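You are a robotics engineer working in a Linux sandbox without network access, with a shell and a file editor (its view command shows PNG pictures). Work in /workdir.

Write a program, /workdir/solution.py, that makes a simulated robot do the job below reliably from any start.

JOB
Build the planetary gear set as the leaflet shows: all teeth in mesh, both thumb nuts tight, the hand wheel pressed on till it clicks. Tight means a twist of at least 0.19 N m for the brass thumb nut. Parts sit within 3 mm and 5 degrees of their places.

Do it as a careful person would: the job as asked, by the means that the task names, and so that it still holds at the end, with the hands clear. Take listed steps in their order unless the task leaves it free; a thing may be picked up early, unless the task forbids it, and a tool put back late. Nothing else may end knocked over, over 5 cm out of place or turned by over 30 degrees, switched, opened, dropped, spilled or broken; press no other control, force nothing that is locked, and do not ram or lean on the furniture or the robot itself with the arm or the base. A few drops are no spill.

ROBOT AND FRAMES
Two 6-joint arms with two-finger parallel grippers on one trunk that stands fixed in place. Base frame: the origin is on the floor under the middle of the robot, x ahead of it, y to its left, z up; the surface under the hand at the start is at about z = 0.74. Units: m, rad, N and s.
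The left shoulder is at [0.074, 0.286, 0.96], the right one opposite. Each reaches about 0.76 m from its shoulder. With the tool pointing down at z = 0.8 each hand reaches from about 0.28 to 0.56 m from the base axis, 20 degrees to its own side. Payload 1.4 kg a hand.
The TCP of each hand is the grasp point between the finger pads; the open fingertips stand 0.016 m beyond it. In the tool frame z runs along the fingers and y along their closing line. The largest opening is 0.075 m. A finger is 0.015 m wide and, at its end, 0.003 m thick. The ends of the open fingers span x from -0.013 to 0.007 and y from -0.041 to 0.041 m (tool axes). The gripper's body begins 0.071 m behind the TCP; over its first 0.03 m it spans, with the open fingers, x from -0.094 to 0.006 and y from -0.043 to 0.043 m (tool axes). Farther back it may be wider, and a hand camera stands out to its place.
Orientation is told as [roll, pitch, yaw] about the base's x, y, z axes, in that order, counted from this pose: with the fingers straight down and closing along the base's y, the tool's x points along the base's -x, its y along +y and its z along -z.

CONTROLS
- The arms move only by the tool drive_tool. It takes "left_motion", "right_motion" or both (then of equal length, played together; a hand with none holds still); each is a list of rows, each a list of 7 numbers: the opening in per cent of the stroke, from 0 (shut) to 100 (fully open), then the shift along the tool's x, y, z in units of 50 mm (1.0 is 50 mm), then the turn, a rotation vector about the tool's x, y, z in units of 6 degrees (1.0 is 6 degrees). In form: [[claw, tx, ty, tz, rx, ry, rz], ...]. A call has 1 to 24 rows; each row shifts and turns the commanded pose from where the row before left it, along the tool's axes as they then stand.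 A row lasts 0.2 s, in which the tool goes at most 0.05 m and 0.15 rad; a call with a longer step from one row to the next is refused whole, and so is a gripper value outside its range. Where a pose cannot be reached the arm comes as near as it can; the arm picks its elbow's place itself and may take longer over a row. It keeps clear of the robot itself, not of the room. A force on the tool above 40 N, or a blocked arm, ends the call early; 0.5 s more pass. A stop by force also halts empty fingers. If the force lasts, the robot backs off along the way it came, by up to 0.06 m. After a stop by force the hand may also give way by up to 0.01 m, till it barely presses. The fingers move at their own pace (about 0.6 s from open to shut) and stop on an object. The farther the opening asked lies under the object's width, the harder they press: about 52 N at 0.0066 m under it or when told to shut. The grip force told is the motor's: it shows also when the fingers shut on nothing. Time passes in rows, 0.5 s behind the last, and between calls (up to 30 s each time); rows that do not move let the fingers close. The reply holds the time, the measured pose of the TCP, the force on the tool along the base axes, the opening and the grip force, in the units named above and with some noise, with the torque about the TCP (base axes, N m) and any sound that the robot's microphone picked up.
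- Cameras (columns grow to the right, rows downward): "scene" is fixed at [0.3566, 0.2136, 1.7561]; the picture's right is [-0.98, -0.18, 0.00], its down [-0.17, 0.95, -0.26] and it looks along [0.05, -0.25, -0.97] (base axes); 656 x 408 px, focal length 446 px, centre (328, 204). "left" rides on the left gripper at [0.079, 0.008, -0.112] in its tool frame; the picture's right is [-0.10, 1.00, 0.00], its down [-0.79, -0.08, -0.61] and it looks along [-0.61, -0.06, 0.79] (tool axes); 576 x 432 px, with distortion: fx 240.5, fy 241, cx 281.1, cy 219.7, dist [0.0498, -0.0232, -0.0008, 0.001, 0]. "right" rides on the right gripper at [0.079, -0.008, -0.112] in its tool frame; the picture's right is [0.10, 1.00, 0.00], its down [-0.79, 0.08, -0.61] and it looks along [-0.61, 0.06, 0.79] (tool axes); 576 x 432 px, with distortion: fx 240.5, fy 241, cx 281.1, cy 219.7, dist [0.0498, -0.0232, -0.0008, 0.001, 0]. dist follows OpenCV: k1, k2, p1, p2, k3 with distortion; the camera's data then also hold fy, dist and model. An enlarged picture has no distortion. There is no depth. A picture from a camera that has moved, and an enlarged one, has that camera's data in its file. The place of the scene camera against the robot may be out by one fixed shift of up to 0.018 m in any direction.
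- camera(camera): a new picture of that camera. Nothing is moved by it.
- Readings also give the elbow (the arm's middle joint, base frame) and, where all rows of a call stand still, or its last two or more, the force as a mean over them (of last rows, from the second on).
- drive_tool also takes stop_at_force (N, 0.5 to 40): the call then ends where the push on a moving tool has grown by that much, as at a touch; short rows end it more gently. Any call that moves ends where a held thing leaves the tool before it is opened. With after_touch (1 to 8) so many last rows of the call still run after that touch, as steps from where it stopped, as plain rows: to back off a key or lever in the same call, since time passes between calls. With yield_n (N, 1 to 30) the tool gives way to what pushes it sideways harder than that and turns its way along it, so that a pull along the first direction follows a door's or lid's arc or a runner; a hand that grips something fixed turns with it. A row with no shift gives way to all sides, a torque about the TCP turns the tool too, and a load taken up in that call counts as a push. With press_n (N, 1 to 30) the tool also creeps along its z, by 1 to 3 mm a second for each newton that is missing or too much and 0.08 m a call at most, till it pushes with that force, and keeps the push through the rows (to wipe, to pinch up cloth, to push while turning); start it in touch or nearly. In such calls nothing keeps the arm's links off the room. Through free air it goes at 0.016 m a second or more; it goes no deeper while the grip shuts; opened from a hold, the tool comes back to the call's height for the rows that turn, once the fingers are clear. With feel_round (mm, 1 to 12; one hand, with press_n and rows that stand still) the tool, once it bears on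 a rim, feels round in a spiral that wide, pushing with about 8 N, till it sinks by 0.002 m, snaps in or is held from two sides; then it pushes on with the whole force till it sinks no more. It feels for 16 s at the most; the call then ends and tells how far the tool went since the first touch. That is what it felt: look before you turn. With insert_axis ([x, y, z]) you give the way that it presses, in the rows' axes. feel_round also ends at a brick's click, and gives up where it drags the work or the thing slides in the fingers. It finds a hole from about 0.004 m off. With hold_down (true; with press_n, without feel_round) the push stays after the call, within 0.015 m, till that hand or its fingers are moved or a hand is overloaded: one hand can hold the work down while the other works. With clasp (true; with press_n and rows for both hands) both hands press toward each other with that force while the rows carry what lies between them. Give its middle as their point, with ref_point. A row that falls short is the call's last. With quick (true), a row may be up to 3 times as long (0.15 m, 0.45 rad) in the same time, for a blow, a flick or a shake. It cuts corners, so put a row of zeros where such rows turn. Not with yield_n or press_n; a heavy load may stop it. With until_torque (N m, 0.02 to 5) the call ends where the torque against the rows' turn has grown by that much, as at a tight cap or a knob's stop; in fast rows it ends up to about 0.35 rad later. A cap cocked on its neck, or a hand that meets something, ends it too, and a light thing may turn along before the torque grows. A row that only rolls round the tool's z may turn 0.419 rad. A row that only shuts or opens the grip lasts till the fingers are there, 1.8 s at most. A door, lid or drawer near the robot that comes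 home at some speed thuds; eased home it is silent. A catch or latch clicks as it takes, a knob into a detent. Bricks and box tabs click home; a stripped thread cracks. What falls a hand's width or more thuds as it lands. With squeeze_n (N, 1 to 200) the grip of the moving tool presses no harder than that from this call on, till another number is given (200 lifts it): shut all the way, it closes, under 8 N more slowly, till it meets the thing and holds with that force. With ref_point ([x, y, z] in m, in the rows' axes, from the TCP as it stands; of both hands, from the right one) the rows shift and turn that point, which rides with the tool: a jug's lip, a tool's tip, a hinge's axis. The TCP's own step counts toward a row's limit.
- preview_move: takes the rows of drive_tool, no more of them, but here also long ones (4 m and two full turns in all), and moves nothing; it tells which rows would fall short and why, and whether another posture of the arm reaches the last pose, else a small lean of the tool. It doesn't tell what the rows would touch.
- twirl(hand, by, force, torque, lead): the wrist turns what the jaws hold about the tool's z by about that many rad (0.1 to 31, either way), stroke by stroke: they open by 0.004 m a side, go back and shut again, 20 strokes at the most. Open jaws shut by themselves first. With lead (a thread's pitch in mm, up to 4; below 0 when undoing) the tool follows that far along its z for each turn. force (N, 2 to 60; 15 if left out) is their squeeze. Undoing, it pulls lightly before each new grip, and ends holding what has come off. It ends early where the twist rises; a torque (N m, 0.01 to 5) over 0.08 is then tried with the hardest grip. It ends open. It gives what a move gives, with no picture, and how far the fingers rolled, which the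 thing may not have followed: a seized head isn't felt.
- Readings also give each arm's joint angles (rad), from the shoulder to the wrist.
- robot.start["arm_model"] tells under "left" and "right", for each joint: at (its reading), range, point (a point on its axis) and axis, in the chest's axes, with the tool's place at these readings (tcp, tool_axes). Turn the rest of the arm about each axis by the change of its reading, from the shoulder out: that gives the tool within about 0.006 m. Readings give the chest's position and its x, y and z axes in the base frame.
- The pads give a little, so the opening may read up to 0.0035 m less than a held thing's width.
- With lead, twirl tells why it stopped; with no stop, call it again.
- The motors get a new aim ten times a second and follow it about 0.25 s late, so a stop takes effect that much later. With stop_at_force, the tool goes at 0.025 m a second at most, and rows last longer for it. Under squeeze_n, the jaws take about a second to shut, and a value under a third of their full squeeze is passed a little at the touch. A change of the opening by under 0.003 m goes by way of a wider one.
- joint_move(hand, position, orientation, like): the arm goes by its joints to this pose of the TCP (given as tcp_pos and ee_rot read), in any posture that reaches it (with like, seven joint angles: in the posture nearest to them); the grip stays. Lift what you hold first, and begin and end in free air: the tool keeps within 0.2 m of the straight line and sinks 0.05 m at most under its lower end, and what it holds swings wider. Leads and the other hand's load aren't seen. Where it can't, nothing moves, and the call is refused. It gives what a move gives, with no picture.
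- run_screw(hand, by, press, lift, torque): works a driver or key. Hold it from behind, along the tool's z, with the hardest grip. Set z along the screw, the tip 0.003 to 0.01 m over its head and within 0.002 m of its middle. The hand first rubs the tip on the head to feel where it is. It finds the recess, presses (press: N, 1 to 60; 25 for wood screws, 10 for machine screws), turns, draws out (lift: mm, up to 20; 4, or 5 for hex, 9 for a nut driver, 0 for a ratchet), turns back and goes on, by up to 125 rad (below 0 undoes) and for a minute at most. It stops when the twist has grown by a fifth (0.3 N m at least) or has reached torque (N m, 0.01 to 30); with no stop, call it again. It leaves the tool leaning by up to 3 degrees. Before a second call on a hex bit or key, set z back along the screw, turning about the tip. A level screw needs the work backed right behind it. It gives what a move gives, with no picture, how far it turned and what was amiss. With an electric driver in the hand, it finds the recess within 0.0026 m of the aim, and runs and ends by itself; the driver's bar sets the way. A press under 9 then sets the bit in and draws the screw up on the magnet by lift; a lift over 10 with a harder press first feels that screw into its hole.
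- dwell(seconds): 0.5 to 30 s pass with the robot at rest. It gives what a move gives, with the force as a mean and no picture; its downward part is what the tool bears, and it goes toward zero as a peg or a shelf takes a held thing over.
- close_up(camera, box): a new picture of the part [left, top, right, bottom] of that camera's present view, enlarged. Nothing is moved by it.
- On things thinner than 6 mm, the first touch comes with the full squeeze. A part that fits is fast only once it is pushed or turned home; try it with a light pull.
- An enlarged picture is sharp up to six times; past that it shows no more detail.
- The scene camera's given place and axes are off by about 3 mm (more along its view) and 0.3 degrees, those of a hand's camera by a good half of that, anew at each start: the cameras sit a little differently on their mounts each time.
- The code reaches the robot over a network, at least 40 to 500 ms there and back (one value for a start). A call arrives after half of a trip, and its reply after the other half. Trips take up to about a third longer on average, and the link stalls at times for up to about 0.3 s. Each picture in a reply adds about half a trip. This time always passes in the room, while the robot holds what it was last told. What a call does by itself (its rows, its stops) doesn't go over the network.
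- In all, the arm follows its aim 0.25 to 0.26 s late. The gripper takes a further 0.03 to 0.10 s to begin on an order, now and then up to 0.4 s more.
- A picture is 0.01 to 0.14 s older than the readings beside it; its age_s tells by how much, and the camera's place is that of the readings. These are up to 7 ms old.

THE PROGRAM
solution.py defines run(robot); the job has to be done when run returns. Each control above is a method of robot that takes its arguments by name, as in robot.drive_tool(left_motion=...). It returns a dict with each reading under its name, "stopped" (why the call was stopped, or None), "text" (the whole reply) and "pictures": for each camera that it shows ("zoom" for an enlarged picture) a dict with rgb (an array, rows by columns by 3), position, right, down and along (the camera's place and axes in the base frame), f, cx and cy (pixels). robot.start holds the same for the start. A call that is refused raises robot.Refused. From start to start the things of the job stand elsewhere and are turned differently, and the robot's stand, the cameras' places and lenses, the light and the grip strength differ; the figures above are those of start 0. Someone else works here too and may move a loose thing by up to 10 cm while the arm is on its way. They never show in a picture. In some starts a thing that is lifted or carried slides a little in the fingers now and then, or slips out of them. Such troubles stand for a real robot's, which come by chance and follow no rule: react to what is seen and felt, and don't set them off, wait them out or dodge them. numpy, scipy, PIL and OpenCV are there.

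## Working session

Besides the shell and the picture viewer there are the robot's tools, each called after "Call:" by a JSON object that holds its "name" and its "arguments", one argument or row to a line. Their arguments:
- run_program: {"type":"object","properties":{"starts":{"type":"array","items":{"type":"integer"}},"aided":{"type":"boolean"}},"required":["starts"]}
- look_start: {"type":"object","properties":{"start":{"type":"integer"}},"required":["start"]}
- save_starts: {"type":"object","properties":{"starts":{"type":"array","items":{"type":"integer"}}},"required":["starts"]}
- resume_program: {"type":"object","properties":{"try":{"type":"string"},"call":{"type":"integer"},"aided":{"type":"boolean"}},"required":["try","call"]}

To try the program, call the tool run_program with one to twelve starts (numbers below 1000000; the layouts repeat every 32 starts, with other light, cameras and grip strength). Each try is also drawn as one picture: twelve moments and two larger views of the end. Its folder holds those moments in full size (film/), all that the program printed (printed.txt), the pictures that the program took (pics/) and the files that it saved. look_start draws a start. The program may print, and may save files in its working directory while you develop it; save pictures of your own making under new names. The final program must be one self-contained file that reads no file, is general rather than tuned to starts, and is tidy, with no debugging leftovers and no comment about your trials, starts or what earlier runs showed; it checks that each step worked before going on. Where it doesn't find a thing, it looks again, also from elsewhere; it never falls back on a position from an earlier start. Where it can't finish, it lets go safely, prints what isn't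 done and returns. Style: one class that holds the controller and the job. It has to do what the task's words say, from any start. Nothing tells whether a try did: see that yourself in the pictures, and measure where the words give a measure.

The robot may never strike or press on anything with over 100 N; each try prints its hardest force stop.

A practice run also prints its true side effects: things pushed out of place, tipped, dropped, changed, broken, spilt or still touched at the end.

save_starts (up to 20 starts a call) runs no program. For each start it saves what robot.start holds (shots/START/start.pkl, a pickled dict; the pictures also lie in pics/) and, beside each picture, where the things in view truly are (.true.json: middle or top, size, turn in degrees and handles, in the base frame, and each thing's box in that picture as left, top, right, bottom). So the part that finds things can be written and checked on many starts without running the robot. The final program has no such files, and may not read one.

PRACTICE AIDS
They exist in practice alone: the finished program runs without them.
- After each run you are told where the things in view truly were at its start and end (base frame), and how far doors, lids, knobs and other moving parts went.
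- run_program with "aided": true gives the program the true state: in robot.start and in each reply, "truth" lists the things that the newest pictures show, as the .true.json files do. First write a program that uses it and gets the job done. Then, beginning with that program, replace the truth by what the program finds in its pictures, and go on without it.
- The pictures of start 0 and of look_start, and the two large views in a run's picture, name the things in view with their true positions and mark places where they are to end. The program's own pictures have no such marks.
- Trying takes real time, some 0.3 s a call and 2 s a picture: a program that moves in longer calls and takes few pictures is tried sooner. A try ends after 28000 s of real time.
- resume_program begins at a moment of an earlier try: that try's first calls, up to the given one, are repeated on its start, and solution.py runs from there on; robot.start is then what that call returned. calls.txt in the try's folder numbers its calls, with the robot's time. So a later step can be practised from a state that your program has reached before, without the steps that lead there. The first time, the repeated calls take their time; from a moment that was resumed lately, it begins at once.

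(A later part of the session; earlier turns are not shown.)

View /workdir/pics/m.png

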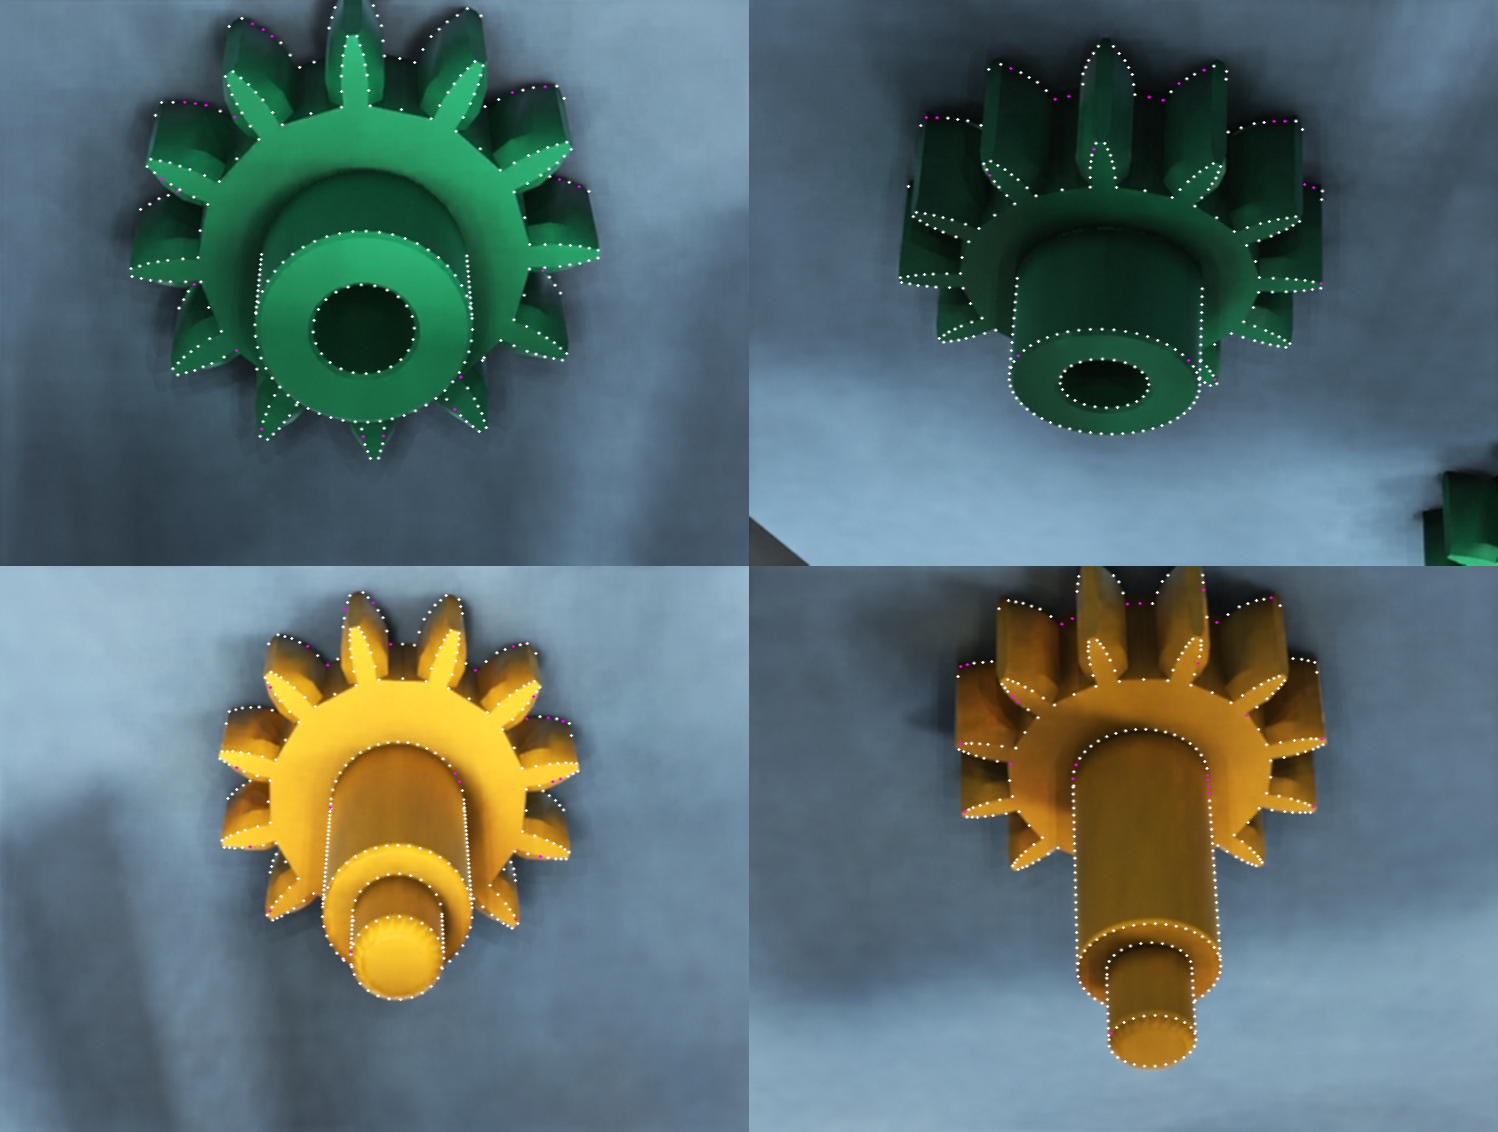

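```bash
cd /workdir; ls; ls dev runs /tmp/*.py; wc -l dev/*.py; cat solution.py
```

```text
dev
pics
runs
shots
solution.py
start0
/tmp/ba.py
/tmp/ba2.py
/tmp/c.py
/tmp/kin.py
/tmp/m.py
/tmp/sh.py
/tmp/t.py
/tmp/v.py

dev:
__pycache__
cal0.py
cal0_left.pkl
cal0_right.pkl
dbg.py
geo.py
kin.py
lib.py
mont.py
vis.py

runs:
002_start0
003_start0
004_start0
005_start0
006_start0
007_start0
   22 dev/cal0.py
   33 dev/dbg.py
  315 dev/geo.py
   19 dev/kin.py
   97 dev/lib.py
   16 dev/mont.py
  129 dev/vis.py
  631 total
import sys; sys.path.insert(0,'/workdir/dev')
from cal0 import *
np.set_printoptions(precision=2,suppress=True,linewidth=200)
def run(robot):
    d=Cal(robot)
    d.go('left',tool([0.3,0.3,0.95]))
    def look(h,X,kind,half,views):
        X=np.array(X)
        for yaw,pitch,back,hgt in views:
            P=d.true(h); P[2,3]=0.87; d.to(h,P)
            off=Rot.from_euler('z',yaw).apply([-back,0,hgt])
            d.to(h,tool([*(X+off)[:2],0.87],yaw,pitch))
            d.to(h,tool(X+off,yaw,pitch),rest=4)
            p=d.snap(h,X,half,kind)
            ts=[t for t in d.log[-1]['truth'] if kind in t['name']]
            if ts:
                Y=min((np.array(t['centre']) for t in ts),key=lambda c:np.linalg.norm(c-X))
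                if 0.01<np.linalg.norm(Y-X)<0.11: print('moved',kind,X,Y,d.n); X=Y
    V=[(0,0,0.0,0.035),(0.7,0.35,-0.0,0.04),(-0.5,-0.45,0.03,0.04),(0.3,0,-0.06,0.04)]
    look('right',[0.346,-0.325,0.752],'planet',0.024,V)
    look('right',[0.32,-0.161,0.744],'bridge',0.08,[(0,0,0.0,0.06),(0,0,-0.05,0.07),(0,-0.4,0.0,0.08),(1.5,0,-0.05,0.14)])
    d.to('left',tool([0.3,0.3,0.95],-0.5))
    d.to('right',tool([0.36,-0.12,0.86],0),grip=30,rest=3)
    d.to('left',tool([0.37,0.04,0.90],-1.57,-0.9),rest=2,grip=100)
    d.snap('left',[0.385,-0.12,0.89],0.07,'finger')
    d.to('right',tool([0.36,-0.12,0.86],-1.4),rest=2)
    d.snap('left',[0.36,-0.12,0.89],0.07,'finger')
    d.snap('right',xf(d.true('right'),np.array([0,0,-0.01])),0.04,'own')
    d.to('left',tool([0.3,0.3,0.95],0))
    # friction tests, joint space
    h='right'; q0=ik(h,tool([0.42,-0.06,0.86],0.4)); d.go(h,fk(h,q0),rest=3)
    def rep(tag): print(tag,d.st['clock'],np.degrees(ik(h,d.read(h))-ik(h,d.cmd[h])),(d.read(h)[:3,3]-d.cmd[h][:3,3])*1e3,d.st[h+'_contact_force'])
    for j in range(6):
        for sg in(1,-1):
            dq=np.eye(6)[j]*sg*0.03
            d.go(h,fk(h,q0+dq),step=0.01); d.go(h,fk(h,q0),step=0.004,astep=0.01); rep(f'j{j} from {sg}')
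    for k in range(3): d.call('dwell',seconds=1); rep('dwell')
    for amp in(0.02,0.012):
      for sg in(1,-1):
        d.go(h,fk(h,q0+sg*0.03)); rows=[]
        for k in range(10):
            T=fk(h,q0+np.array([0.5,0.6,-1,1,1,1])*amp*(1-k/10)*(-1)**k); rows+=d.rows(h,T); d.cmd[h]=T
        T=fk(h,q0); rows+=d.rows(h,T); d.cmd[h]=T
        d.call('drive_tool',right_motion=rows); rep(f'dither {amp} {sg}')
    for k in range(1,9):
        T=fk(h,q0); T[2,3]-=0.003*k; d.go(h,T,step=0.0015); rep('down')
    d.save()
    TP=spin(np.radians(70),[0.478,-0.077,0.74]); X=xf(TP,np.array([-0.0255,0.0255,0.033]))
    d.to('right',tool(X+[0,0,0.1],0.4),grip=30)
    d.to('right',tool(X+[0,0,0.04],0.4),rest=3); d.snap('right',X,0.05)
    d.to('right',tool(X+[0,0,0.0],0.4),step=0.01,rest=3); d.show('right'); d.snap('right',X,0.05)
    d.go('right',d.cmd['right'],grip=0,rest=3); d.show('right'); d.snap('right',X,0.05)
    for i in range(1,10):
        d.to('right',tool(X+[0.0,0.008*i,0.0],0.4),step=0.004,rest=1); d.show('right'); rep('drag')
        if d.st['stopped']: break
    d.snap('right',X,0.08)
    d.go('right',d.cmd['right'],grip=30,rest=3); P=d.true('right'); P[2,3]+=0.1; d.to('right',P)
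    d.save()
```

```bash
cd /workdir; cat dev/geo.py
```

```text
import math
from types import SimpleNamespace as Record

import cv2
import numpy as np
from scipy.optimize import least_squares

MM = 1e-3
DEG = math.pi / 180
UP = np.array([0.0, 0.0, 1.0])
TABLE = 0.74


# ---------------------------------------------------------------- poses

def rot(x=0.0, y=0.0, z=0.0):
    """The matrix of a rotation vector."""
    return cv2.Rodrigues(np.array([x, y, z], float))[0]


def rotvec(R):
    v = np.array([R[2, 1] - R[1, 2], R[0, 2] - R[2, 0], R[1, 0] - R[0, 1]]) / 2
    sine = np.linalg.norm(v)
    return v if sine < 1e-9 else v * math.atan2(sine, (np.trace(R[:3, :3]) - 1) / 2) / sine


def pose(p=(0, 0, 0), R=None):
    T = np.eye(4)
    T[:3, 3] = p
    if R is not None:
        T[:3, :3] = R
    return T


def twist(x):
    return pose(x[:3], rot(*x[3:]))


def spin(angle, p=(0, 0, 0)):
    return pose(p, rot(z=angle))


def inv(T):
    return pose(-T[:3, :3].T @ T[:3, 3], T[:3, :3].T)


def apply(T, P):
    return np.asarray(P, float) @ T[:3, :3].T + T[:3, 3]


def raised(T, dz):
    return pose(dz * UP) @ T


def heading(T):
    return math.atan2(T[1, 0], T[0, 0])


def lean(T):
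    return math.acos(np.clip(T[2, 2], -1, 1))


def wrap(angle, period=2 * math.pi):
    return (angle + period / 2) % period - period / 2


def gap(A, B):
    """Horizontal distance of two poses."""
    return float(np.linalg.norm(A[:2, 3] - B[:2, 3]))


# ---------------------------------------------------------------- shapes (given in mm)

def polar(r, a):
    return np.c_[r * np.cos(a), r * np.sin(a)]


def toothed(n, flank):
    """Outline of n teeth, each flank given as (radius, half width) from root to tip."""
    steps = np.arange(0, len(flank) - 0.9, 0.5)
    r, w = (np.interp(steps, range(len(flank)), col) for col in zip(*flank))
    a = np.arcsin(w / r)
    r, a = np.r_[r, r[::-1], r[0]], np.r_[-a, a[::-1], math.pi / n]
    return polar(np.tile(r, n), (a + 2 * math.pi / n * np.arange(n)[:, None]).ravel())


def fluted(n, radius, depth):
    a = np.arange(8 * n) * math.pi / 4 / n
    return polar(radius - depth * (1 - np.cos(n * a)) / 2, a)


def rounded(discs, n=200):
    """Convex outline round discs (x, y, radius), in n even steps."""
    a = np.arange(360) * DEG
    reach = [x * np.cos(a) + y * np.sin(a) + r for x, y, r in discs]
    x, y, r = np.array(discs, float)[np.argmax(reach, 0)].T
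    P = np.c_[x, y] + polar(r, a)
    P = np.vstack([P, P[:1]])
    s = np.r_[0, np.cumsum(np.linalg.norm(np.diff(P, axis=0), axis=1))]
    return np.array([np.interp(np.arange(n) * s[-1] / n, s, c) for c in P.T]).T


def prism(outline, z0, z1, at=(0, 0), hole=None, edges="tbs", weight=1.0):
    """An upright solid; outline and hole are radii or polygons round its axis.

    edges names what shows in pictures: top rim, bottom rim, sides, hole's upper and lower rim.
    """
    def loop(o):
        if np.isscalar(o):
            o = polar(o, np.linspace(0, 2 * math.pi, int(np.clip(6 * o, 24, 160)), endpoint=False))
        table = np.interp(np.linspace(-math.pi, math.pi, 1441), np.arctan2(o[:, 1], o[:, 0]),
                          np.linalg.norm(o, axis=1), period=2 * math.pi)
        return o * MM, table * MM

    s = Record(z0=z0 * MM, z1=z1 * MM, at=np.array(at) * MM, edges=edges, weight=weight,
               round=np.isscalar(outline), hole=None)
    s.outline, s.outer = loop(outline)
    s.radius = s.outer.max()
    if hole is not None:
        s.hole, s.inner = loop(hole)
    return s


def inside(s, P, grow=0.0):
    """Which points lie in the solid s, grown by a margin."""
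    x, y = P[..., 0] - s.at[0], P[..., 1] - s.at[1]
    r, k = np.hypot(x, y), np.rint((np.arctan2(y, x) / math.pi + 1) * 720).astype(int)
    hit = (r < s.outer[k] + grow) & (P[..., 2] > s.z0 - grow) & (P[..., 2] < s.z1 + grow)
    return hit if s.hole is None else hit & (r > s.inner[k] - grow)


def blocked(solids, P, eye, grow=-0.12 * MM):
    """Which of the lines from the points P to the eye pass through the solids."""
    D = eye - P
    dz = np.where(np.abs(D[:, 2]) < 1e-7, 1e-7, D[:, 2])
    a = (D[:, :2] ** 2).sum(1) + 1e-12
    result = np.zeros(len(P), bool)
    for s in solids:
        Q = P[:, :2] - s.at
        b = (Q * D[:, :2]).sum(1)
        half = np.sqrt(np.maximum(b * b - a * ((Q * Q).sum(1) - (s.radius + grow) ** 2), 0))
        low, high = (s.z0 - grow - P[:, 2]) / dz, (s.z1 + grow - P[:, 2]) / dz
        t0 = np.maximum(np.maximum(np.minimum(low, high), (-b - half) / a), 0)
        t1 = np.minimum(np.minimum(np.maximum(low, high), (-b + half) / a), 1)
        i = np.flatnonzero((t1 > t0) & ~result)
        t = t0[i, None] + (t1 - t0)[i, None] * np.linspace(0.002, 0.998, 16)
        result[i] = inside(s, P[i, None] + t[..., None] * D[i, None], grow).any(1)
    return result


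def contour(solids, eye):
    """Points, tangents and weights along the edges that the solids may show to the eye."""
    out = []
    for s in solids:
        for key, loop, z in (("t", s.outline, s.z1), ("b", s.outline, s.z0),
                             ("h", s.hole, s.z1), ("l", s.hole, s.z0)):
            if key in s.edges:
                t = np.roll(loop, -1, 0) - np.roll(loop, 1, 0)
                t /= np.linalg.norm(t, axis=1)[:, None]
                out.append(np.c_[loop + s.at, np.full(len(t), z), t, np.tile([0, s.weight], (len(t), 1))])
        if "s" in s.edges and s.round:
            d = eye[:2] - s.at
            side = math.acos(min(1, s.radius / np.linalg.norm(d)))
            z = np.linspace(s.z0, s.z1, round((s.z1 - s.z0) / MM) + 2)[1:-1]
            for xy in s.at + polar(s.radius, math.atan2(d[1], d[0]) + np.array([side, -side])):
                out.append(np.c_[np.tile(xy, (len(z), 1)), z, np.tile([0, 0, 1, s.weight], (len(z), 1))])
    out = np.vstack(out)
    return out[:, :3], out[:, 3:6], out[:, 6]


# ---------------------------------------------------------------- pictures

def pixel(view, P):
    """Where points of the base frame lie in a view."""
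    X = apply(inv(view.pose), P)
    return X[..., :2] / np.maximum(X[..., 2:], 1e-3) * view.f + view.centre


def sample(image, uv):
    uv = np.clip(uv, -1e4, 1e4).astype(np.float32)
    return cv2.remap(image, uv[..., 0], uv[..., 1], cv2.INTER_LINEAR, borderMode=cv2.BORDER_REPLICATE)


def make_view(picture, T):
    rgb = picture["rgb"].astype(np.float32)
    return Record(pose=T, f=picture["f"], centre=np.array([picture["cx"], picture["cy"]]) - 0.5,
                  size=np.array(rgb.shape[1::-1]), rgb=picture["rgb"], masks={},
                  tone=cv2.GaussianBlur(np.sqrt(rgb + 8) * 14, (0, 0), 0.7),
                  log=np.log(cv2.GaussianBlur(rgb, (0, 0), 0.7) + 6))


def colour_mask(view, colour):
    """From -1 to 1: how surely each pixel has this colour."""
    if colour not in view.masks:
        r, g, b = cv2.split(view.log)
        if colour == "green":
            m = np.minimum(g - r - 0.35, 2 * (g - b - 0.04))
        elif colour == "blue":
            m = np.minimum(b - g - 0.36, b - r - 0.75)
        elif colour == "warm":
            m = np.maximum(r, g - 0.15) - b - 0.22
        view.masks[colour] = np.clip(m / 0.15, -1, 1)
    return view.masks[colour]


def silhouette(view, solids, T, shrink):
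    """The solids' shadow in a view that is shrunk by a whole factor."""
    image = np.zeros(view.size[::-1] // shrink, np.uint8)
    for s in solids:
        ends = pixel(view, apply(T, [[*s.at, s.z0], [*s.at, s.z1]]))
        for z in np.linspace(s.z0, s.z1, 2 + min(40, int(np.linalg.norm(ends[1] - ends[0]) / shrink / 1.5))):
            loops = [pixel(view, apply(T, np.c_[o + s.at, np.full(len(o), z)]))
                     for o in (s.outline, s.hole) if o is not None]
            cv2.fillPoly(image, [np.int32(((o + 0.5) / shrink - 0.5) * 16) for o in loops], 1, shift=4)
    return image


def search(view, solids, poses, mask, reach):
    """The pose, moved across the view by up to reach, whose shadow best covers the mask."""
    distance = np.linalg.norm(poses[0][:3, 3] - view.pose[:3, 3])
    shrink = max(1, int(0.45 * MM * view.f / distance))
    w, h = view.size // shrink
    small = cv2.resize(mask[:h * shrink, :w * shrink], (w, h), interpolation=cv2.INTER_AREA)
    pad = int(reach * view.f / distance / shrink) + 1
    small = cv2.copyMakeBorder(small, pad, pad, pad, pad, cv2.BORDER_CONSTANT, value=0)
    best = None
    for T in poses:
        shadow = silhouette(view, solids, T, shrink)
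        x, y, w, h = cv2.boundingRect(shadow)
        if w == 0:
            continue
        scores = cv2.matchTemplate(small[y:y + h + 2 * pad, x:x + w + 2 * pad],
                                   shadow[y:y + h, x:x + w].astype(np.float32), cv2.TM_CCORR)
        _, score, _, place = cv2.minMaxLoc(scores)
        if best is None or score > best[0]:
            best = score, T, (np.array(place) - pad) * shrink
    if best is None:
        return poses[0]
    _, T, shift = best
    depth = apply(inv(view.pose), T[:3, 3])[2]
    return pose(view.pose[:3, :2] @ shift * depth / view.f) @ T


def measure(view, solids, T, reach, mask=None, hidden=None):
    """Finds the solids' edges in a view, within reach of where the pose T puts them.

    With a mask, only the outer outline is sought, as the border of that mask.
    """
    eye = apply(inv(T), view.pose[:3, 3])
    P, tangent, weight = contour(solids, eye)
    uv = pixel(view, apply(T, P))
    keep = (uv > 3).all(1) & (uv < view.size - 4).all(1) & ~blocked(solids, P, eye)
    if hidden is not None:
        keep &= ~hidden(apply(T, P), view.pose[:3, 3])
    normal = np.cross(tangent, eye - P)
    normal /= np.linalg.norm(normal, axis=1)[:, None] + 1e-12
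    if mask is not None:
        left, right = (blocked(solids, eye + 2 * (P + side * 0.4 * MM * normal - eye), eye, 0) for side in (1, -1))
        keep &= left != right
        normal[left] *= -1
    if not keep.any():
        return None
    P, uv, normal, weight = P[keep], uv[keep], normal[keep], weight[keep]
    along = pixel(view, apply(T, P + 1e-4 * tangent[keep])) - uv
    across = along[:, ::-1] * [-1, 1] / (np.linalg.norm(along, axis=1)[:, None] + 1e-12)
    outward = ((pixel(view, apply(T, P + 1e-4 * normal)) - uv) * across).sum(1)
    across *= np.sign(outward)[:, None]
    scale = np.abs(outward) / 1e-4
    span = max(2.0, reach * np.median(scale))
    s = np.arange(-round(2 * span) - 3, round(2 * span) + 4) / 2
    lines = uv[:, None] + s[:, None] * across[:, None]
    if mask is None:
        profile = sum(sample(view.tone, lines + k * across[:, None, ::-1] * [1, -1]) for k in (-1, 0, 1)) / 3
        slope = (np.linalg.norm(profile[:, 2:] - profile[:, :-2], axis=2) - 1.2) / 6
    else:
        profile = sample(mask, lines)
        slope = (profile[:, :-2] - profile[:, 2:]) * (np.abs(profile[:, :-2] + profile[:, 2:]) < 1.6) * 3
    s, rows = s[2:-2], np.arange(len(P))
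    before, here, after = slope[:, :-2], slope[:, 1:-1], slope[:, 2:]
    peaks = np.sqrt(np.maximum(here, 0)) * (here >= before) * (here > after) * np.exp(-(s / span) ** 2)
    k = peaks.argmax(1)
    a, b, c = before[rows, k], here[rows, k], after[rows, k]
    offset = s[k] + np.clip((a - c) / np.minimum(a - 2 * b + c, -1e-6), -1, 1) / 4
    return Record(P=P, uv=uv, normal=normal, miss=offset / scale, scale=scale, weight=weight,
                  found=np.clip(b, 0, 1) * (peaks[rows, k] > 0))


def fit(views, solids, T, sigma, colour=None, hidden=None, coarse=(3, 2, 1), fine=(0.7, 0.5, 0.4), start=None):
    """The pose that best matches the views and the guess T, whose errors are sigma (mm, degrees).

    Returns it with the share of its edges that were found in place, and their number.
    """
    stiffness = np.diag(1 / (np.array(sigma) * np.repeat([MM, DEG], 3)) ** 2)
    guess, T = T, T if start is None else start
    share, count = 0.0, 0
    for reach, outline in [(r, True) for r in coarse if colour] + [(r, False) for r in fine]:
        found = [measure(v, solids, T, reach * MM, colour_mask(v, colour) if outline else None, hidden) for v in views]
        found = [m for m in found if m is not None]
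        if not found:
            return guess, 0.0, 0
        P, normal, miss, scale, weight, seen = (np.concatenate([getattr(m, k) for m in found])
                                                for k in ("P", "normal", "miss", "scale", "weight", "found"))
        J = np.c_[normal, np.cross(P, normal)]
        noise = np.hypot(0.1 * MM, 0.35 / scale)
        back = inv(T) @ guess
        back = np.r_[back[:3, 3], rotvec(back)]
        x = np.zeros(6)
        for _ in range(5):
            error = (miss - J @ x) / np.maximum(0.6 * reach * MM, 2 * noise)
            w = weight * seen / (1 + error ** 2) ** 2 / noise ** 2 / 8
            x = np.linalg.solve(J.T @ (J * w[:, None]) + stiffness, J.T @ (w * miss) + stiffness @ back)
        T = T @ twist(x)
        good = (np.abs(miss - J @ x) < 2.2 * noise) & (seen > 0.1)
        share, count = float((good * weight).sum() / weight.sum()), int(good.sum())
    return T, share, count
```

```bash
cd /workdir; cat dev/kin.py dev/lib.py dev/cal0.py dev/dbg.py dev/mont.py; echo ------; cat /tmp/sh.py
```

```text
from vis import *
import math
BASE=0.06,0.3; SH=0.02; L1=0.264; L2=0.2523; D5=0.074; WR=np.array([-0.044,0,-0.1663])
def rx(a): c,s=math.cos(a),math.sin(a); return np.array([[1,0,0],[0,c,-s],[0,s,c]])
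def ry(a): c,s=math.cos(a),math.sin(a); return np.array([[c,0,s],[0,1,0],[-s,0,c]])
def rz(a): c,s=math.cos(a),math.sin(a); return np.array([[c,-s,0],[s,c,0],[0,0,1]])
def base(h): return np.array([0.06,0.3 if h=='left' else -0.3,0.96])
def fk(h,q):
    a,s,e,w,b,g=q; ph=s+e+w-np.pi; A=rz(a); R=A@ry(ph)@rx(b)@rz(g)@R0
    W=base(h)+A@[SH+L1*math.sin(s)+L2*math.sin(s+e)-D5*math.sin(ph),0,L1*math.cos(s)+L2*math.cos(s+e)-D5*math.cos(ph)]
    return pose(W-R@WR,R)
def ik(h,T):
    W=xf(T,WR)-base(h); a=math.atan2(W[1],W[0]); M=rz(-a)@T[:3,:3]@R0
    ph,b,g=math.atan2(M[0,2],M[2,2]),-math.asin(np.clip(M[1,2],-1,1)),math.atan2(M[1,0],M[1,1])
    r=math.hypot(W[0],W[1])-SH+D5*math.sin(ph); z=W[2]+D5*math.cos(ph)
    c=(r*r+z*z-L1*L1-L2*L2)/(2*L1*L2)
    if abs(c)>1: return None
    e=math.acos(c); s=math.atan2(r,z)-math.atan2(L2*math.sin(e),L1+L2*c)
    return np.array([a,s,e,ph+np.pi-s-e,b,g])
import numpy as np, pickle, time, os, cv2
from scipy.spatial.transform import Rotation as Rot
R0=np.diag([-1.,1,-1])
def rv(v): return Rot.from_rotvec(v).as_matrix()
def lg(R): return Rot.from_matrix(R).as_rotvec()
def pose(p,R):
    T=np.eye(4); T[:3,:3]=R; T[:3,3]=p; return T
def tool(p,yaw=0,pitch=0,roll=0):
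    return pose(p, Rot.from_euler('xyz',[roll,pitch,yaw]).as_matrix()@R0)
class Dev:
    def __init__(s,robot):
        s.r=robot; s.st=dict(robot.start); s.log=[]; s.grip={h:100*min(1,s.st[h+'_gripper_width']/0.0748) for h in('left','right')}
        s.cmd={h:s.read(h) for h in('left','right')}
        s.n=0
    def read(s,h):
        a=s.st[h+'_ee_rot']; return tool(s.st[h+'_tcp_pos'],a[2],a[1],a[0])
    def upd(s,r):
        s.n+=1
        s.st.update({k:v for k,v in r.items() if k!='pictures'}); return r
    def call(s,name,**kw):
        return s.upd(getattr(s.r,name)(**kw))
    def show(s,h,tag=''):
        st=s.st
        print(s.n,tag,st['clock'],st[h+'_tcp_pos'],st[h+'_ee_rot'],'F',st[h+'_contact_force'],'M',st[h+'_moment'],'w',st[h+'_gripper_width'],st[h+'_gripper_force'],st['stopped'])
    def rows(s,h,T,step=0.04,astep=0.12,grip=None):
        A=s.cmd[h]; g=s.grip[h] if grip is None else grip
        w=lg(A[:3,:3].T@T[:3,:3]); d=T[:3,3]-A[:3,3]
        n=max(1,int(np.ceil(max(np.linalg.norm(d)/step,np.linalg.norm(w)/astep))))
        out=[]
        for i in range(n):
            R=A[:3,:3]@rv(w*i/n)
            out.append([float(g),*map(float,R.T@d/n/0.05),*map(float,w/n/np.radians(6))])
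        return out
    def go(s,h,T,step=0.04,astep=0.12,grip=None,rest=0,**kw):
        rows=s.rows(h,T,step,astep,grip)
        if grip is not None: s.grip[h]=grip
        rows+= [[float(s.grip[h]),0,0,0,0,0,0]]*rest
        for i in range(0,len(rows),24):
            r=s.call('drive_tool',**{h+'_motion':rows[i:i+24]},**kw)
            if r['stopped']:
                s.cmd[h]=s.read(h); return r
        s.cmd[h]=T.copy(); return r
    def shot(s,cam,box=None,tag=''):
        r=s.r.camera(camera=cam) if box is None else s.r.close_up(camera=cam,box=[int(round(b)) for b in box])
        s.n+=1
        p=r['pictures'][cam if box is None else 'zoom']
        s.log.append(dict(n=s.n,tag=tag,cam=cam,box=box,pic=p,st=dict((k,v) for k,v in s.st.items() if k not in('pictures',)),truth=r.get('truth')))
        return p
    def save(s,name='log.pkl'): pickle.dump(s.log,open(name,'wb'))
def camR(p): return np.array([p['right'],p['down'],p['along']]).T
def proj(p,X):
    Xc=(np.atleast_2d(X)-p['position'])@camR(p)
    K=np.array([[p['f'],0,p['cx']],[0,p.get('fy',p['f']),p['cy']],[0,0,1]])
    return cv2.projectPoints(Xc,np.zeros(3),np.zeros(3),K,np.array(p.get('dist',np.zeros(5)),float))[0][:,0]
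def blob(p,kind,near,rad=70):
    hsv=cv2.cvtColor(p['rgb'],cv2.COLOR_RGB2HSV); H,S,V=[hsv[...,i].astype(int) for i in range(3)]
    m={'green':(H>55)&(H<88)&(S>120),'red':((H<6)|(H>172))&(S>130),'yellow':(H>14)&(H<35)&(S>110),'orange':(H>4)&(H<18)&(S>130),'blue':(H>104)&(H<125)&(S>150),'black':V<45}[kind]
    m&=(V>25)|(kind=='black')
    n,l,stt,c=cv2.connectedComponentsWithStats(m.astype(np.uint8))
    best=None
    for i in range(1,n):
        if stt[i,4]<60 or (kind=='black' and stt[i,4]>3000): continue
        d=np.linalg.norm(c[i]-near)
        if d<rad and(best is None or d<best[0]): best=(d,stt[i,:2]+stt[i,2:4]/2)
    return near if best is None else best[1]
def boxat(c,z):
    w,h=576/z,432/z
    x=np.clip(c[0]-w/2,0,576-w); y=np.clip(c[1]-h/2,0,432-h)
    return [x,y,x+w,y+h]
class Arm:
    IDX=[0,1,3,4,5,6]
    def __init__(s,m,chest=(0,0,0.96)):
        I=s.IDX
        s.at=np.array(m['at'])[I]; s.rng=np.array(m['range'])[I]; s.pt=np.array(m['point'])[I]+chest; s.ax=np.array(m['axis'])[I]
        s.ax/=np.linalg.norm(s.ax,axis=1)[:,None]
        U,_,Vt=np.linalg.svd(np.array(m['tool_axes']).T)
        s.T0=pose(np.array(m['tcp'])+chest,U@Vt)
    def fk(s,q,full=False):
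        T=np.eye(4); ax=[];pt=[]
        for i in range(6):
            ax.append(T[:3,:3]@s.ax[i]); pt.append(T[:3,:3]@s.pt[i]+T[:3,3])
            R=cv2.Rodrigues(s.ax[i]*(q[i]-s.at[i]))[0]
            T=T@pose(s.pt[i]-R@s.pt[i],R)
        T=T@s.T0
        return (T,np.array(ax),np.array(pt)) if full else T
    def ik(s,T,q=None):
        q=(s.at if q is None else q).copy()
        for it in range(60):
            A,ax,pt=s.fk(q,True)
            e=np.r_[T[:3,3]-A[:3,3],0.3*lg(T[:3,:3]@A[:3,:3].T)]
            if np.linalg.norm(e)<1e-6: break
            J=np.vstack([np.cross(ax,A[:3,3]-pt).T,0.3*ax.T])
            dq=J.T@np.linalg.solve(J@J.T+1e-5*np.eye(6),e)
            q=q+dq*min(1,0.4/np.abs(dq).max())
            lo=s.rng[:,0].copy(); lo[2]=0.4
            q=np.clip(q,lo+0.03,s.rng[:,1]-0.03)
        return q,np.linalg.norm(e)
from kin import *
class Cal(Dev):
    def __init__(s,robot):
        Dev.__init__(s,robot); s.arm={h:Arm(robot.start['arm_model'][h]) for h in('left','right')}
        s.x={h:pickle.load(open(f'/workdir/dev/cal0_{h}.pkl','rb')) for h in s.arm}
    def corr(s,h,q):
        x=s.x[h]; a=s.arm[h]; return twist(x[24:30])@a.fk(q+x[:6])@inv(a.fk(q))
    def q(s,h): return np.array(s.st[h+'_joint angles'])[Arm.IDX]
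    def true(s,h): return s.corr(h,s.q(h))@s.read(h)
    def tocmd(s,h,T):
        x=s.x[h]; q=ik(h,inv(twist(x[24:30]))@T)
        assert q is not None and abs(q[5])<2.0 and q[3]<1.75,(T,q)
        return fk(h,q-x[:6]*([1,1,1,1,-1,-1] if h=='right' else [-1,1,1,1,1,1]))
    def to(s,h,T,**kw): return s.go(h,s.tocmd(h,T),**kw)
    def snap(s,h,X,half,tag=''):
        x=s.x[h]; M=pose([0.079,0.008*(1 if h=='left' else -1),-0.112],np.array([[-0.0975*(1 if h=='left' else -1),-0.7867,-0.6096],[0.9952,-0.0766*(1 if h=='left' else -1),-0.0604*(1 if h=='left' else -1)],[0.0008,-0.6126,0.7904]]))
        Xc=xf(inv(s.true(h)@M),np.array(X)); u=Xc[:2]/Xc[2]; u=u*(1+0.05*(u@u))*240.5+[281,220]
        z=np.clip(216/(half/Xc[2]*240.5),1,6)
        p=s.shot(h,boxat(u,z),tag)
        p['T']=s.corr(h,s.q(h))@campose(p)@twist(x[18:24]); s.log[-1]['X']=X
        s.log[-1]['tools']={k:s.true(k) for k in s.arm}
        return p
from geo import *
from mont import mont
np.set_printoptions(precision=2,suppress=True,linewidth=200)
def overlay(view,solids,T,scale=1.5,hidden=None,mask=None,o=None,reach=0.4):
    if o is None: o=cv2.resize(cv2.cvtColor(view.rgb,cv2.COLOR_RGB2BGR),None,fx=scale,fy=scale,interpolation=cv2.INTER_CUBIC)
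    m=measure(view,solids,T,reach*MM,mask,hidden)
    if m is None: return o
    for q,f,d,sc in zip(m.uv,m.found,m.miss,m.scale):
        cv2.circle(o,tuple(np.int32(((q+0.5)*scale-0.5)*16)),14,(255,255,255) if (f>0.1 and abs(d)<2.2*np.hypot(1e-4,0.35/sc)) else (255,0,255),-1,16,4)
    return o
def shape_fit(views,Ts,make,g,free,reaches=(0.8,0.6,0.5,0.4,0.4),hidden=None,sig=(5,5,1,0.3,0.3,10)):
    g=dict(g); Ts=list(Ts); n=len(views); T0=list(Ts)
    K=1/(np.array(sig)*np.repeat([MM,DEG],3))**2
    for reach in reaches:
        model=make(g); alts=[make({**g,k:g[k]+0.001}) for k in free]; D=[]
        for v,T,G in zip(views,Ts,T0):
            m=measure(v,model,T,reach*MM,None,hidden); eye=apply(inv(T),v.pose[:3,3]); P=contour(model,eye)[0]
            idx=np.array([np.argmin(((P-p)**2).sum(1)) for p in m.P])
            B=np.array([((Pa[idx]-m.P)*m.normal).sum(1)/0.001 if len(Pa:=contour(a,eye)[0])==len(P) else 0*m.miss for a in alts]).T
            b=inv(T)@G; D.append((np.c_[m.normal,np.cross(m.P,m.normal),B],m,np.r_[b[:3,3],rotvec(b)]))
        x=np.zeros(6*n+len(free))
        for it in range(6):
            H=np.diag(np.r_[np.tile(K,n),np.ones(len(free))*4.]); bb=np.r_[np.concatenate([K*d[2] for d in D]),np.zeros(len(free))]; rs=[]
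            for i,(J,m,_) in enumerate(D):
                I=np.r_[6*i:6*i+6,6*n:len(x)]; r=m.miss-J@x[I]
                w=m.found*m.weight/(1+(r/(0.5*reach*MM))**2)**2/(1e-4)**2/8; rs.append(np.abs(r[m.found>0.3]))
                H[np.ix_(I,I)]+=J.T@(J*w[:,None]); bb[I]+=J.T@(w*m.miss)
            x=np.linalg.solve(H,bb)
        Ts=[T@twist(x[6*i:6*i+6]) for i,T in enumerate(Ts)]
        for k,v in zip(free,x[6*n:]): g[k]+=v
    sd=np.sqrt(np.diag(np.linalg.inv(H)))[6*n:]
    print('median res mm',np.round(np.median(np.concatenate(rs))*1e3,3),' '.join(f'{k}={g[k]:.2f}({s:.2f})' for k,s in zip(free,sd)))
    return Ts,g
import sys, cv2, numpy as np, glob
def mont(ims,out,cols=3,scale=1.0,labels=None):
    h=max(i.shape[0] for i in ims); w=max(i.shape[1] for i in ims)
    rows=(len(ims)+cols-1)//cols
    M=np.zeros((rows*h,cols*w,3),np.uint8)
    for k,i in enumerate(ims):
        i=i.copy()
        if labels: cv2.putText(i,str(labels[k]),(5,22),0,0.7,(0,255,255),2)
        M[k//cols*h:k//cols*h+i.shape[0],k%cols*w:k%cols*w+i.shape[1]]=i
    if scale!=1: M=cv2.resize(M,None,fx=scale,fy=scale,interpolation=cv2.INTER_AREA)
    cv2.imwrite(out,M)
if __name__=='__main__':
    run=glob.glob(f'/workdir/runs/{int(sys.argv[1]):03d}_*')[0]
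    cols=int(sys.argv[2]); scale=float(sys.argv[3])
    fs=[sorted(glob.glob(f'{run}/pics/{int(a):03d}_*.png'))[0] for a in sys.argv[4:]]
    mont([cv2.imread(f) for f in fs],'/workdir/pics/m.png',cols,scale,[f.split('/')[-1][:-4] for f in fs])
------
import sys,pickle; sys.path.insert(0,'/workdir/dev')
from dbg import *
L6=pickle.load(open('runs/006_start0/log.pkl','rb')); L7=pickle.load(open('runs/007_start0/log.pkl','rb'))
def gear(g):
    return [prism(toothed(12,[(g['rr'],g['w0']),(17,g['w1']),(18.7,g['w2']),(g['rt'],g['w3'])]),g['zb'],g['zc'],edges='b'),
            prism(toothed(12,[(g['rr'],g['v0']),(17,g['v1']),(18.7,g['v2']),(g['vt'],g['v3'])]),0,g['h'],edges='t')]
G=dict(rr=14.2,w0=1.8,w1=2.0,w2=1.5,w3=0.4,rt=20.4,zb=1.5,zc=10,v0=0.8,v1=1.0,v2=0.7,vt=20.3,v3=0.2,h=12)
def bridge(g):
    return [prism(rounded([(86,0,g['r']),(-86,0,g['r']),(0,0,g['R'])]),0,g['h'],hole=g['hc'],edges='tbh')]+[prism(g['he'],g['h']-0.01,g['h'],at=(s*g['xe'],0),edges='t') for s in(1,-1)]
S={'planet':(L7,[0.346,-0.325],-142,lambda g:gear(g)+[prism(g['hr'],12,g['hh'],hole=g['bore'],edges='tbsh')],dict(G,hr=9,hh=24,bore=4.4),'green'),
'sun':(L6,[0.441,0.101],158,lambda g:gear(g)+[prism(g['hr'],12,g['hh']),prism(g['sr'],g['hh'],g['sh'])],dict(G,hr=7.2,hh=37.5,sr=4.2,sh=47),'warm'),
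'wheel':(L6,[0.527,-0.269],-8,lambda g:[prism(fluted(14,g['r'],g['d']),0,g['h'],edges='tb')],dict(r=21,d=1.4,h=16),'warm'),
'nut':(L6,[0.573,-0.335],-37,lambda g:[prism(fluted(18,g['r'],g['d']),g['z0'],g['h'],hole=g['bore'],edges='tbh')],dict(r=13,d=0.8,h=14,z0=0,bore=3.5),'warm'),
'sleeve':(L6,[0.445,0.32],0,lambda g:[prism(g['r'],0,g['h'],hole=g['bore'],edges='tbsh')],dict(r=8,h=28,bore=4),None),
'ring':(L6,[0.582,0.19],152,lambda g:[prism(g['r'],0,g['h'],hole=g['ri'],edges='tbsh'),prism(60,g['zb'],g['zc'],hole=toothed(36,[(g['rt'],g['w0']),(54,g['w1']),(57.8,g['w2'])]),edges='l'),prism(60,0,g['zh'],hole=toothed(36,[(g['vt'],g['v0']),(54,g['v1']),(57.8,g['v2'])]),edges='h')],dict(r=65,h=22,ri=58,zb=1.5,zc=10,zh=12,rt=51.6,w0=3.8,w1=2.7,w2=1.2,vt=51.8,v0=4.2,v1=3.7,v2=3),'warm'),
'bridge':(L7,[0.32,-0.161],-83,bridge,dict(R=17,r=11,h=8,hc=8,he=4,xe=86),'blue')}
ims=[]
for k in sys.argv[1:]:
    L,xy,yaw,make,g,col=S[k]; views=[]; Ts=[]; model=make(g)
    for e in L:
        if e['tag']!=k or e['n']==98: continue
        v=make_view(e['pic'],e['pic']['T'])
        per={'planet':30,'sun':30,'wheel':360/14,'nut':20,'ring':10}.get(k)
        T0=spin(np.radians(yaw),[*xy,0.74])
        T=search(v,model,[T0] if per is None else [T0@spin(per*DEG*i/8) for i in range(-4,4)],colour_mask(v,col),0.008) if col else T0
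        T,sh,n=fit([v],model,T,(5,5,2,0.3,0.3,10),col,fine=(0.7,0.5,0.4) if col else (2,1.5,1,0.5))
        D=inv(T0)@T; print(k,e['n'],round(sh,2),n,T[:3,3]*1e3,np.degrees(rotvec(D)))
        views.append(v); Ts.append(T)
    fixed={'planet':['hh'],'sun':['h'],'wheel':['h'],'nut':['h'],'sleeve':['h'],'ring':['r'],'bridge':['xe']}[k]
    Ts,g=shape_fit(views,Ts,make,g,[a for a in g if a not in fixed])
    for v,T in zip(views,Ts):
        T2,sh,n=fit([v],make(g),T,(5,5,5,5,5,10),col)
        print('   ',T[:3,3]*1e3,np.degrees(heading(T)).round(1),'free:',(T2-T)[:3,3]*1e3,np.degrees(T2[:2,2]),round(sh,2))
    ims+=[overlay(views[i],make(g),Ts[i],1.3) for i in(0,-1 if k not in('planet','sun') else 2)]
mont(ims,'pics/m.png',2,1)
```

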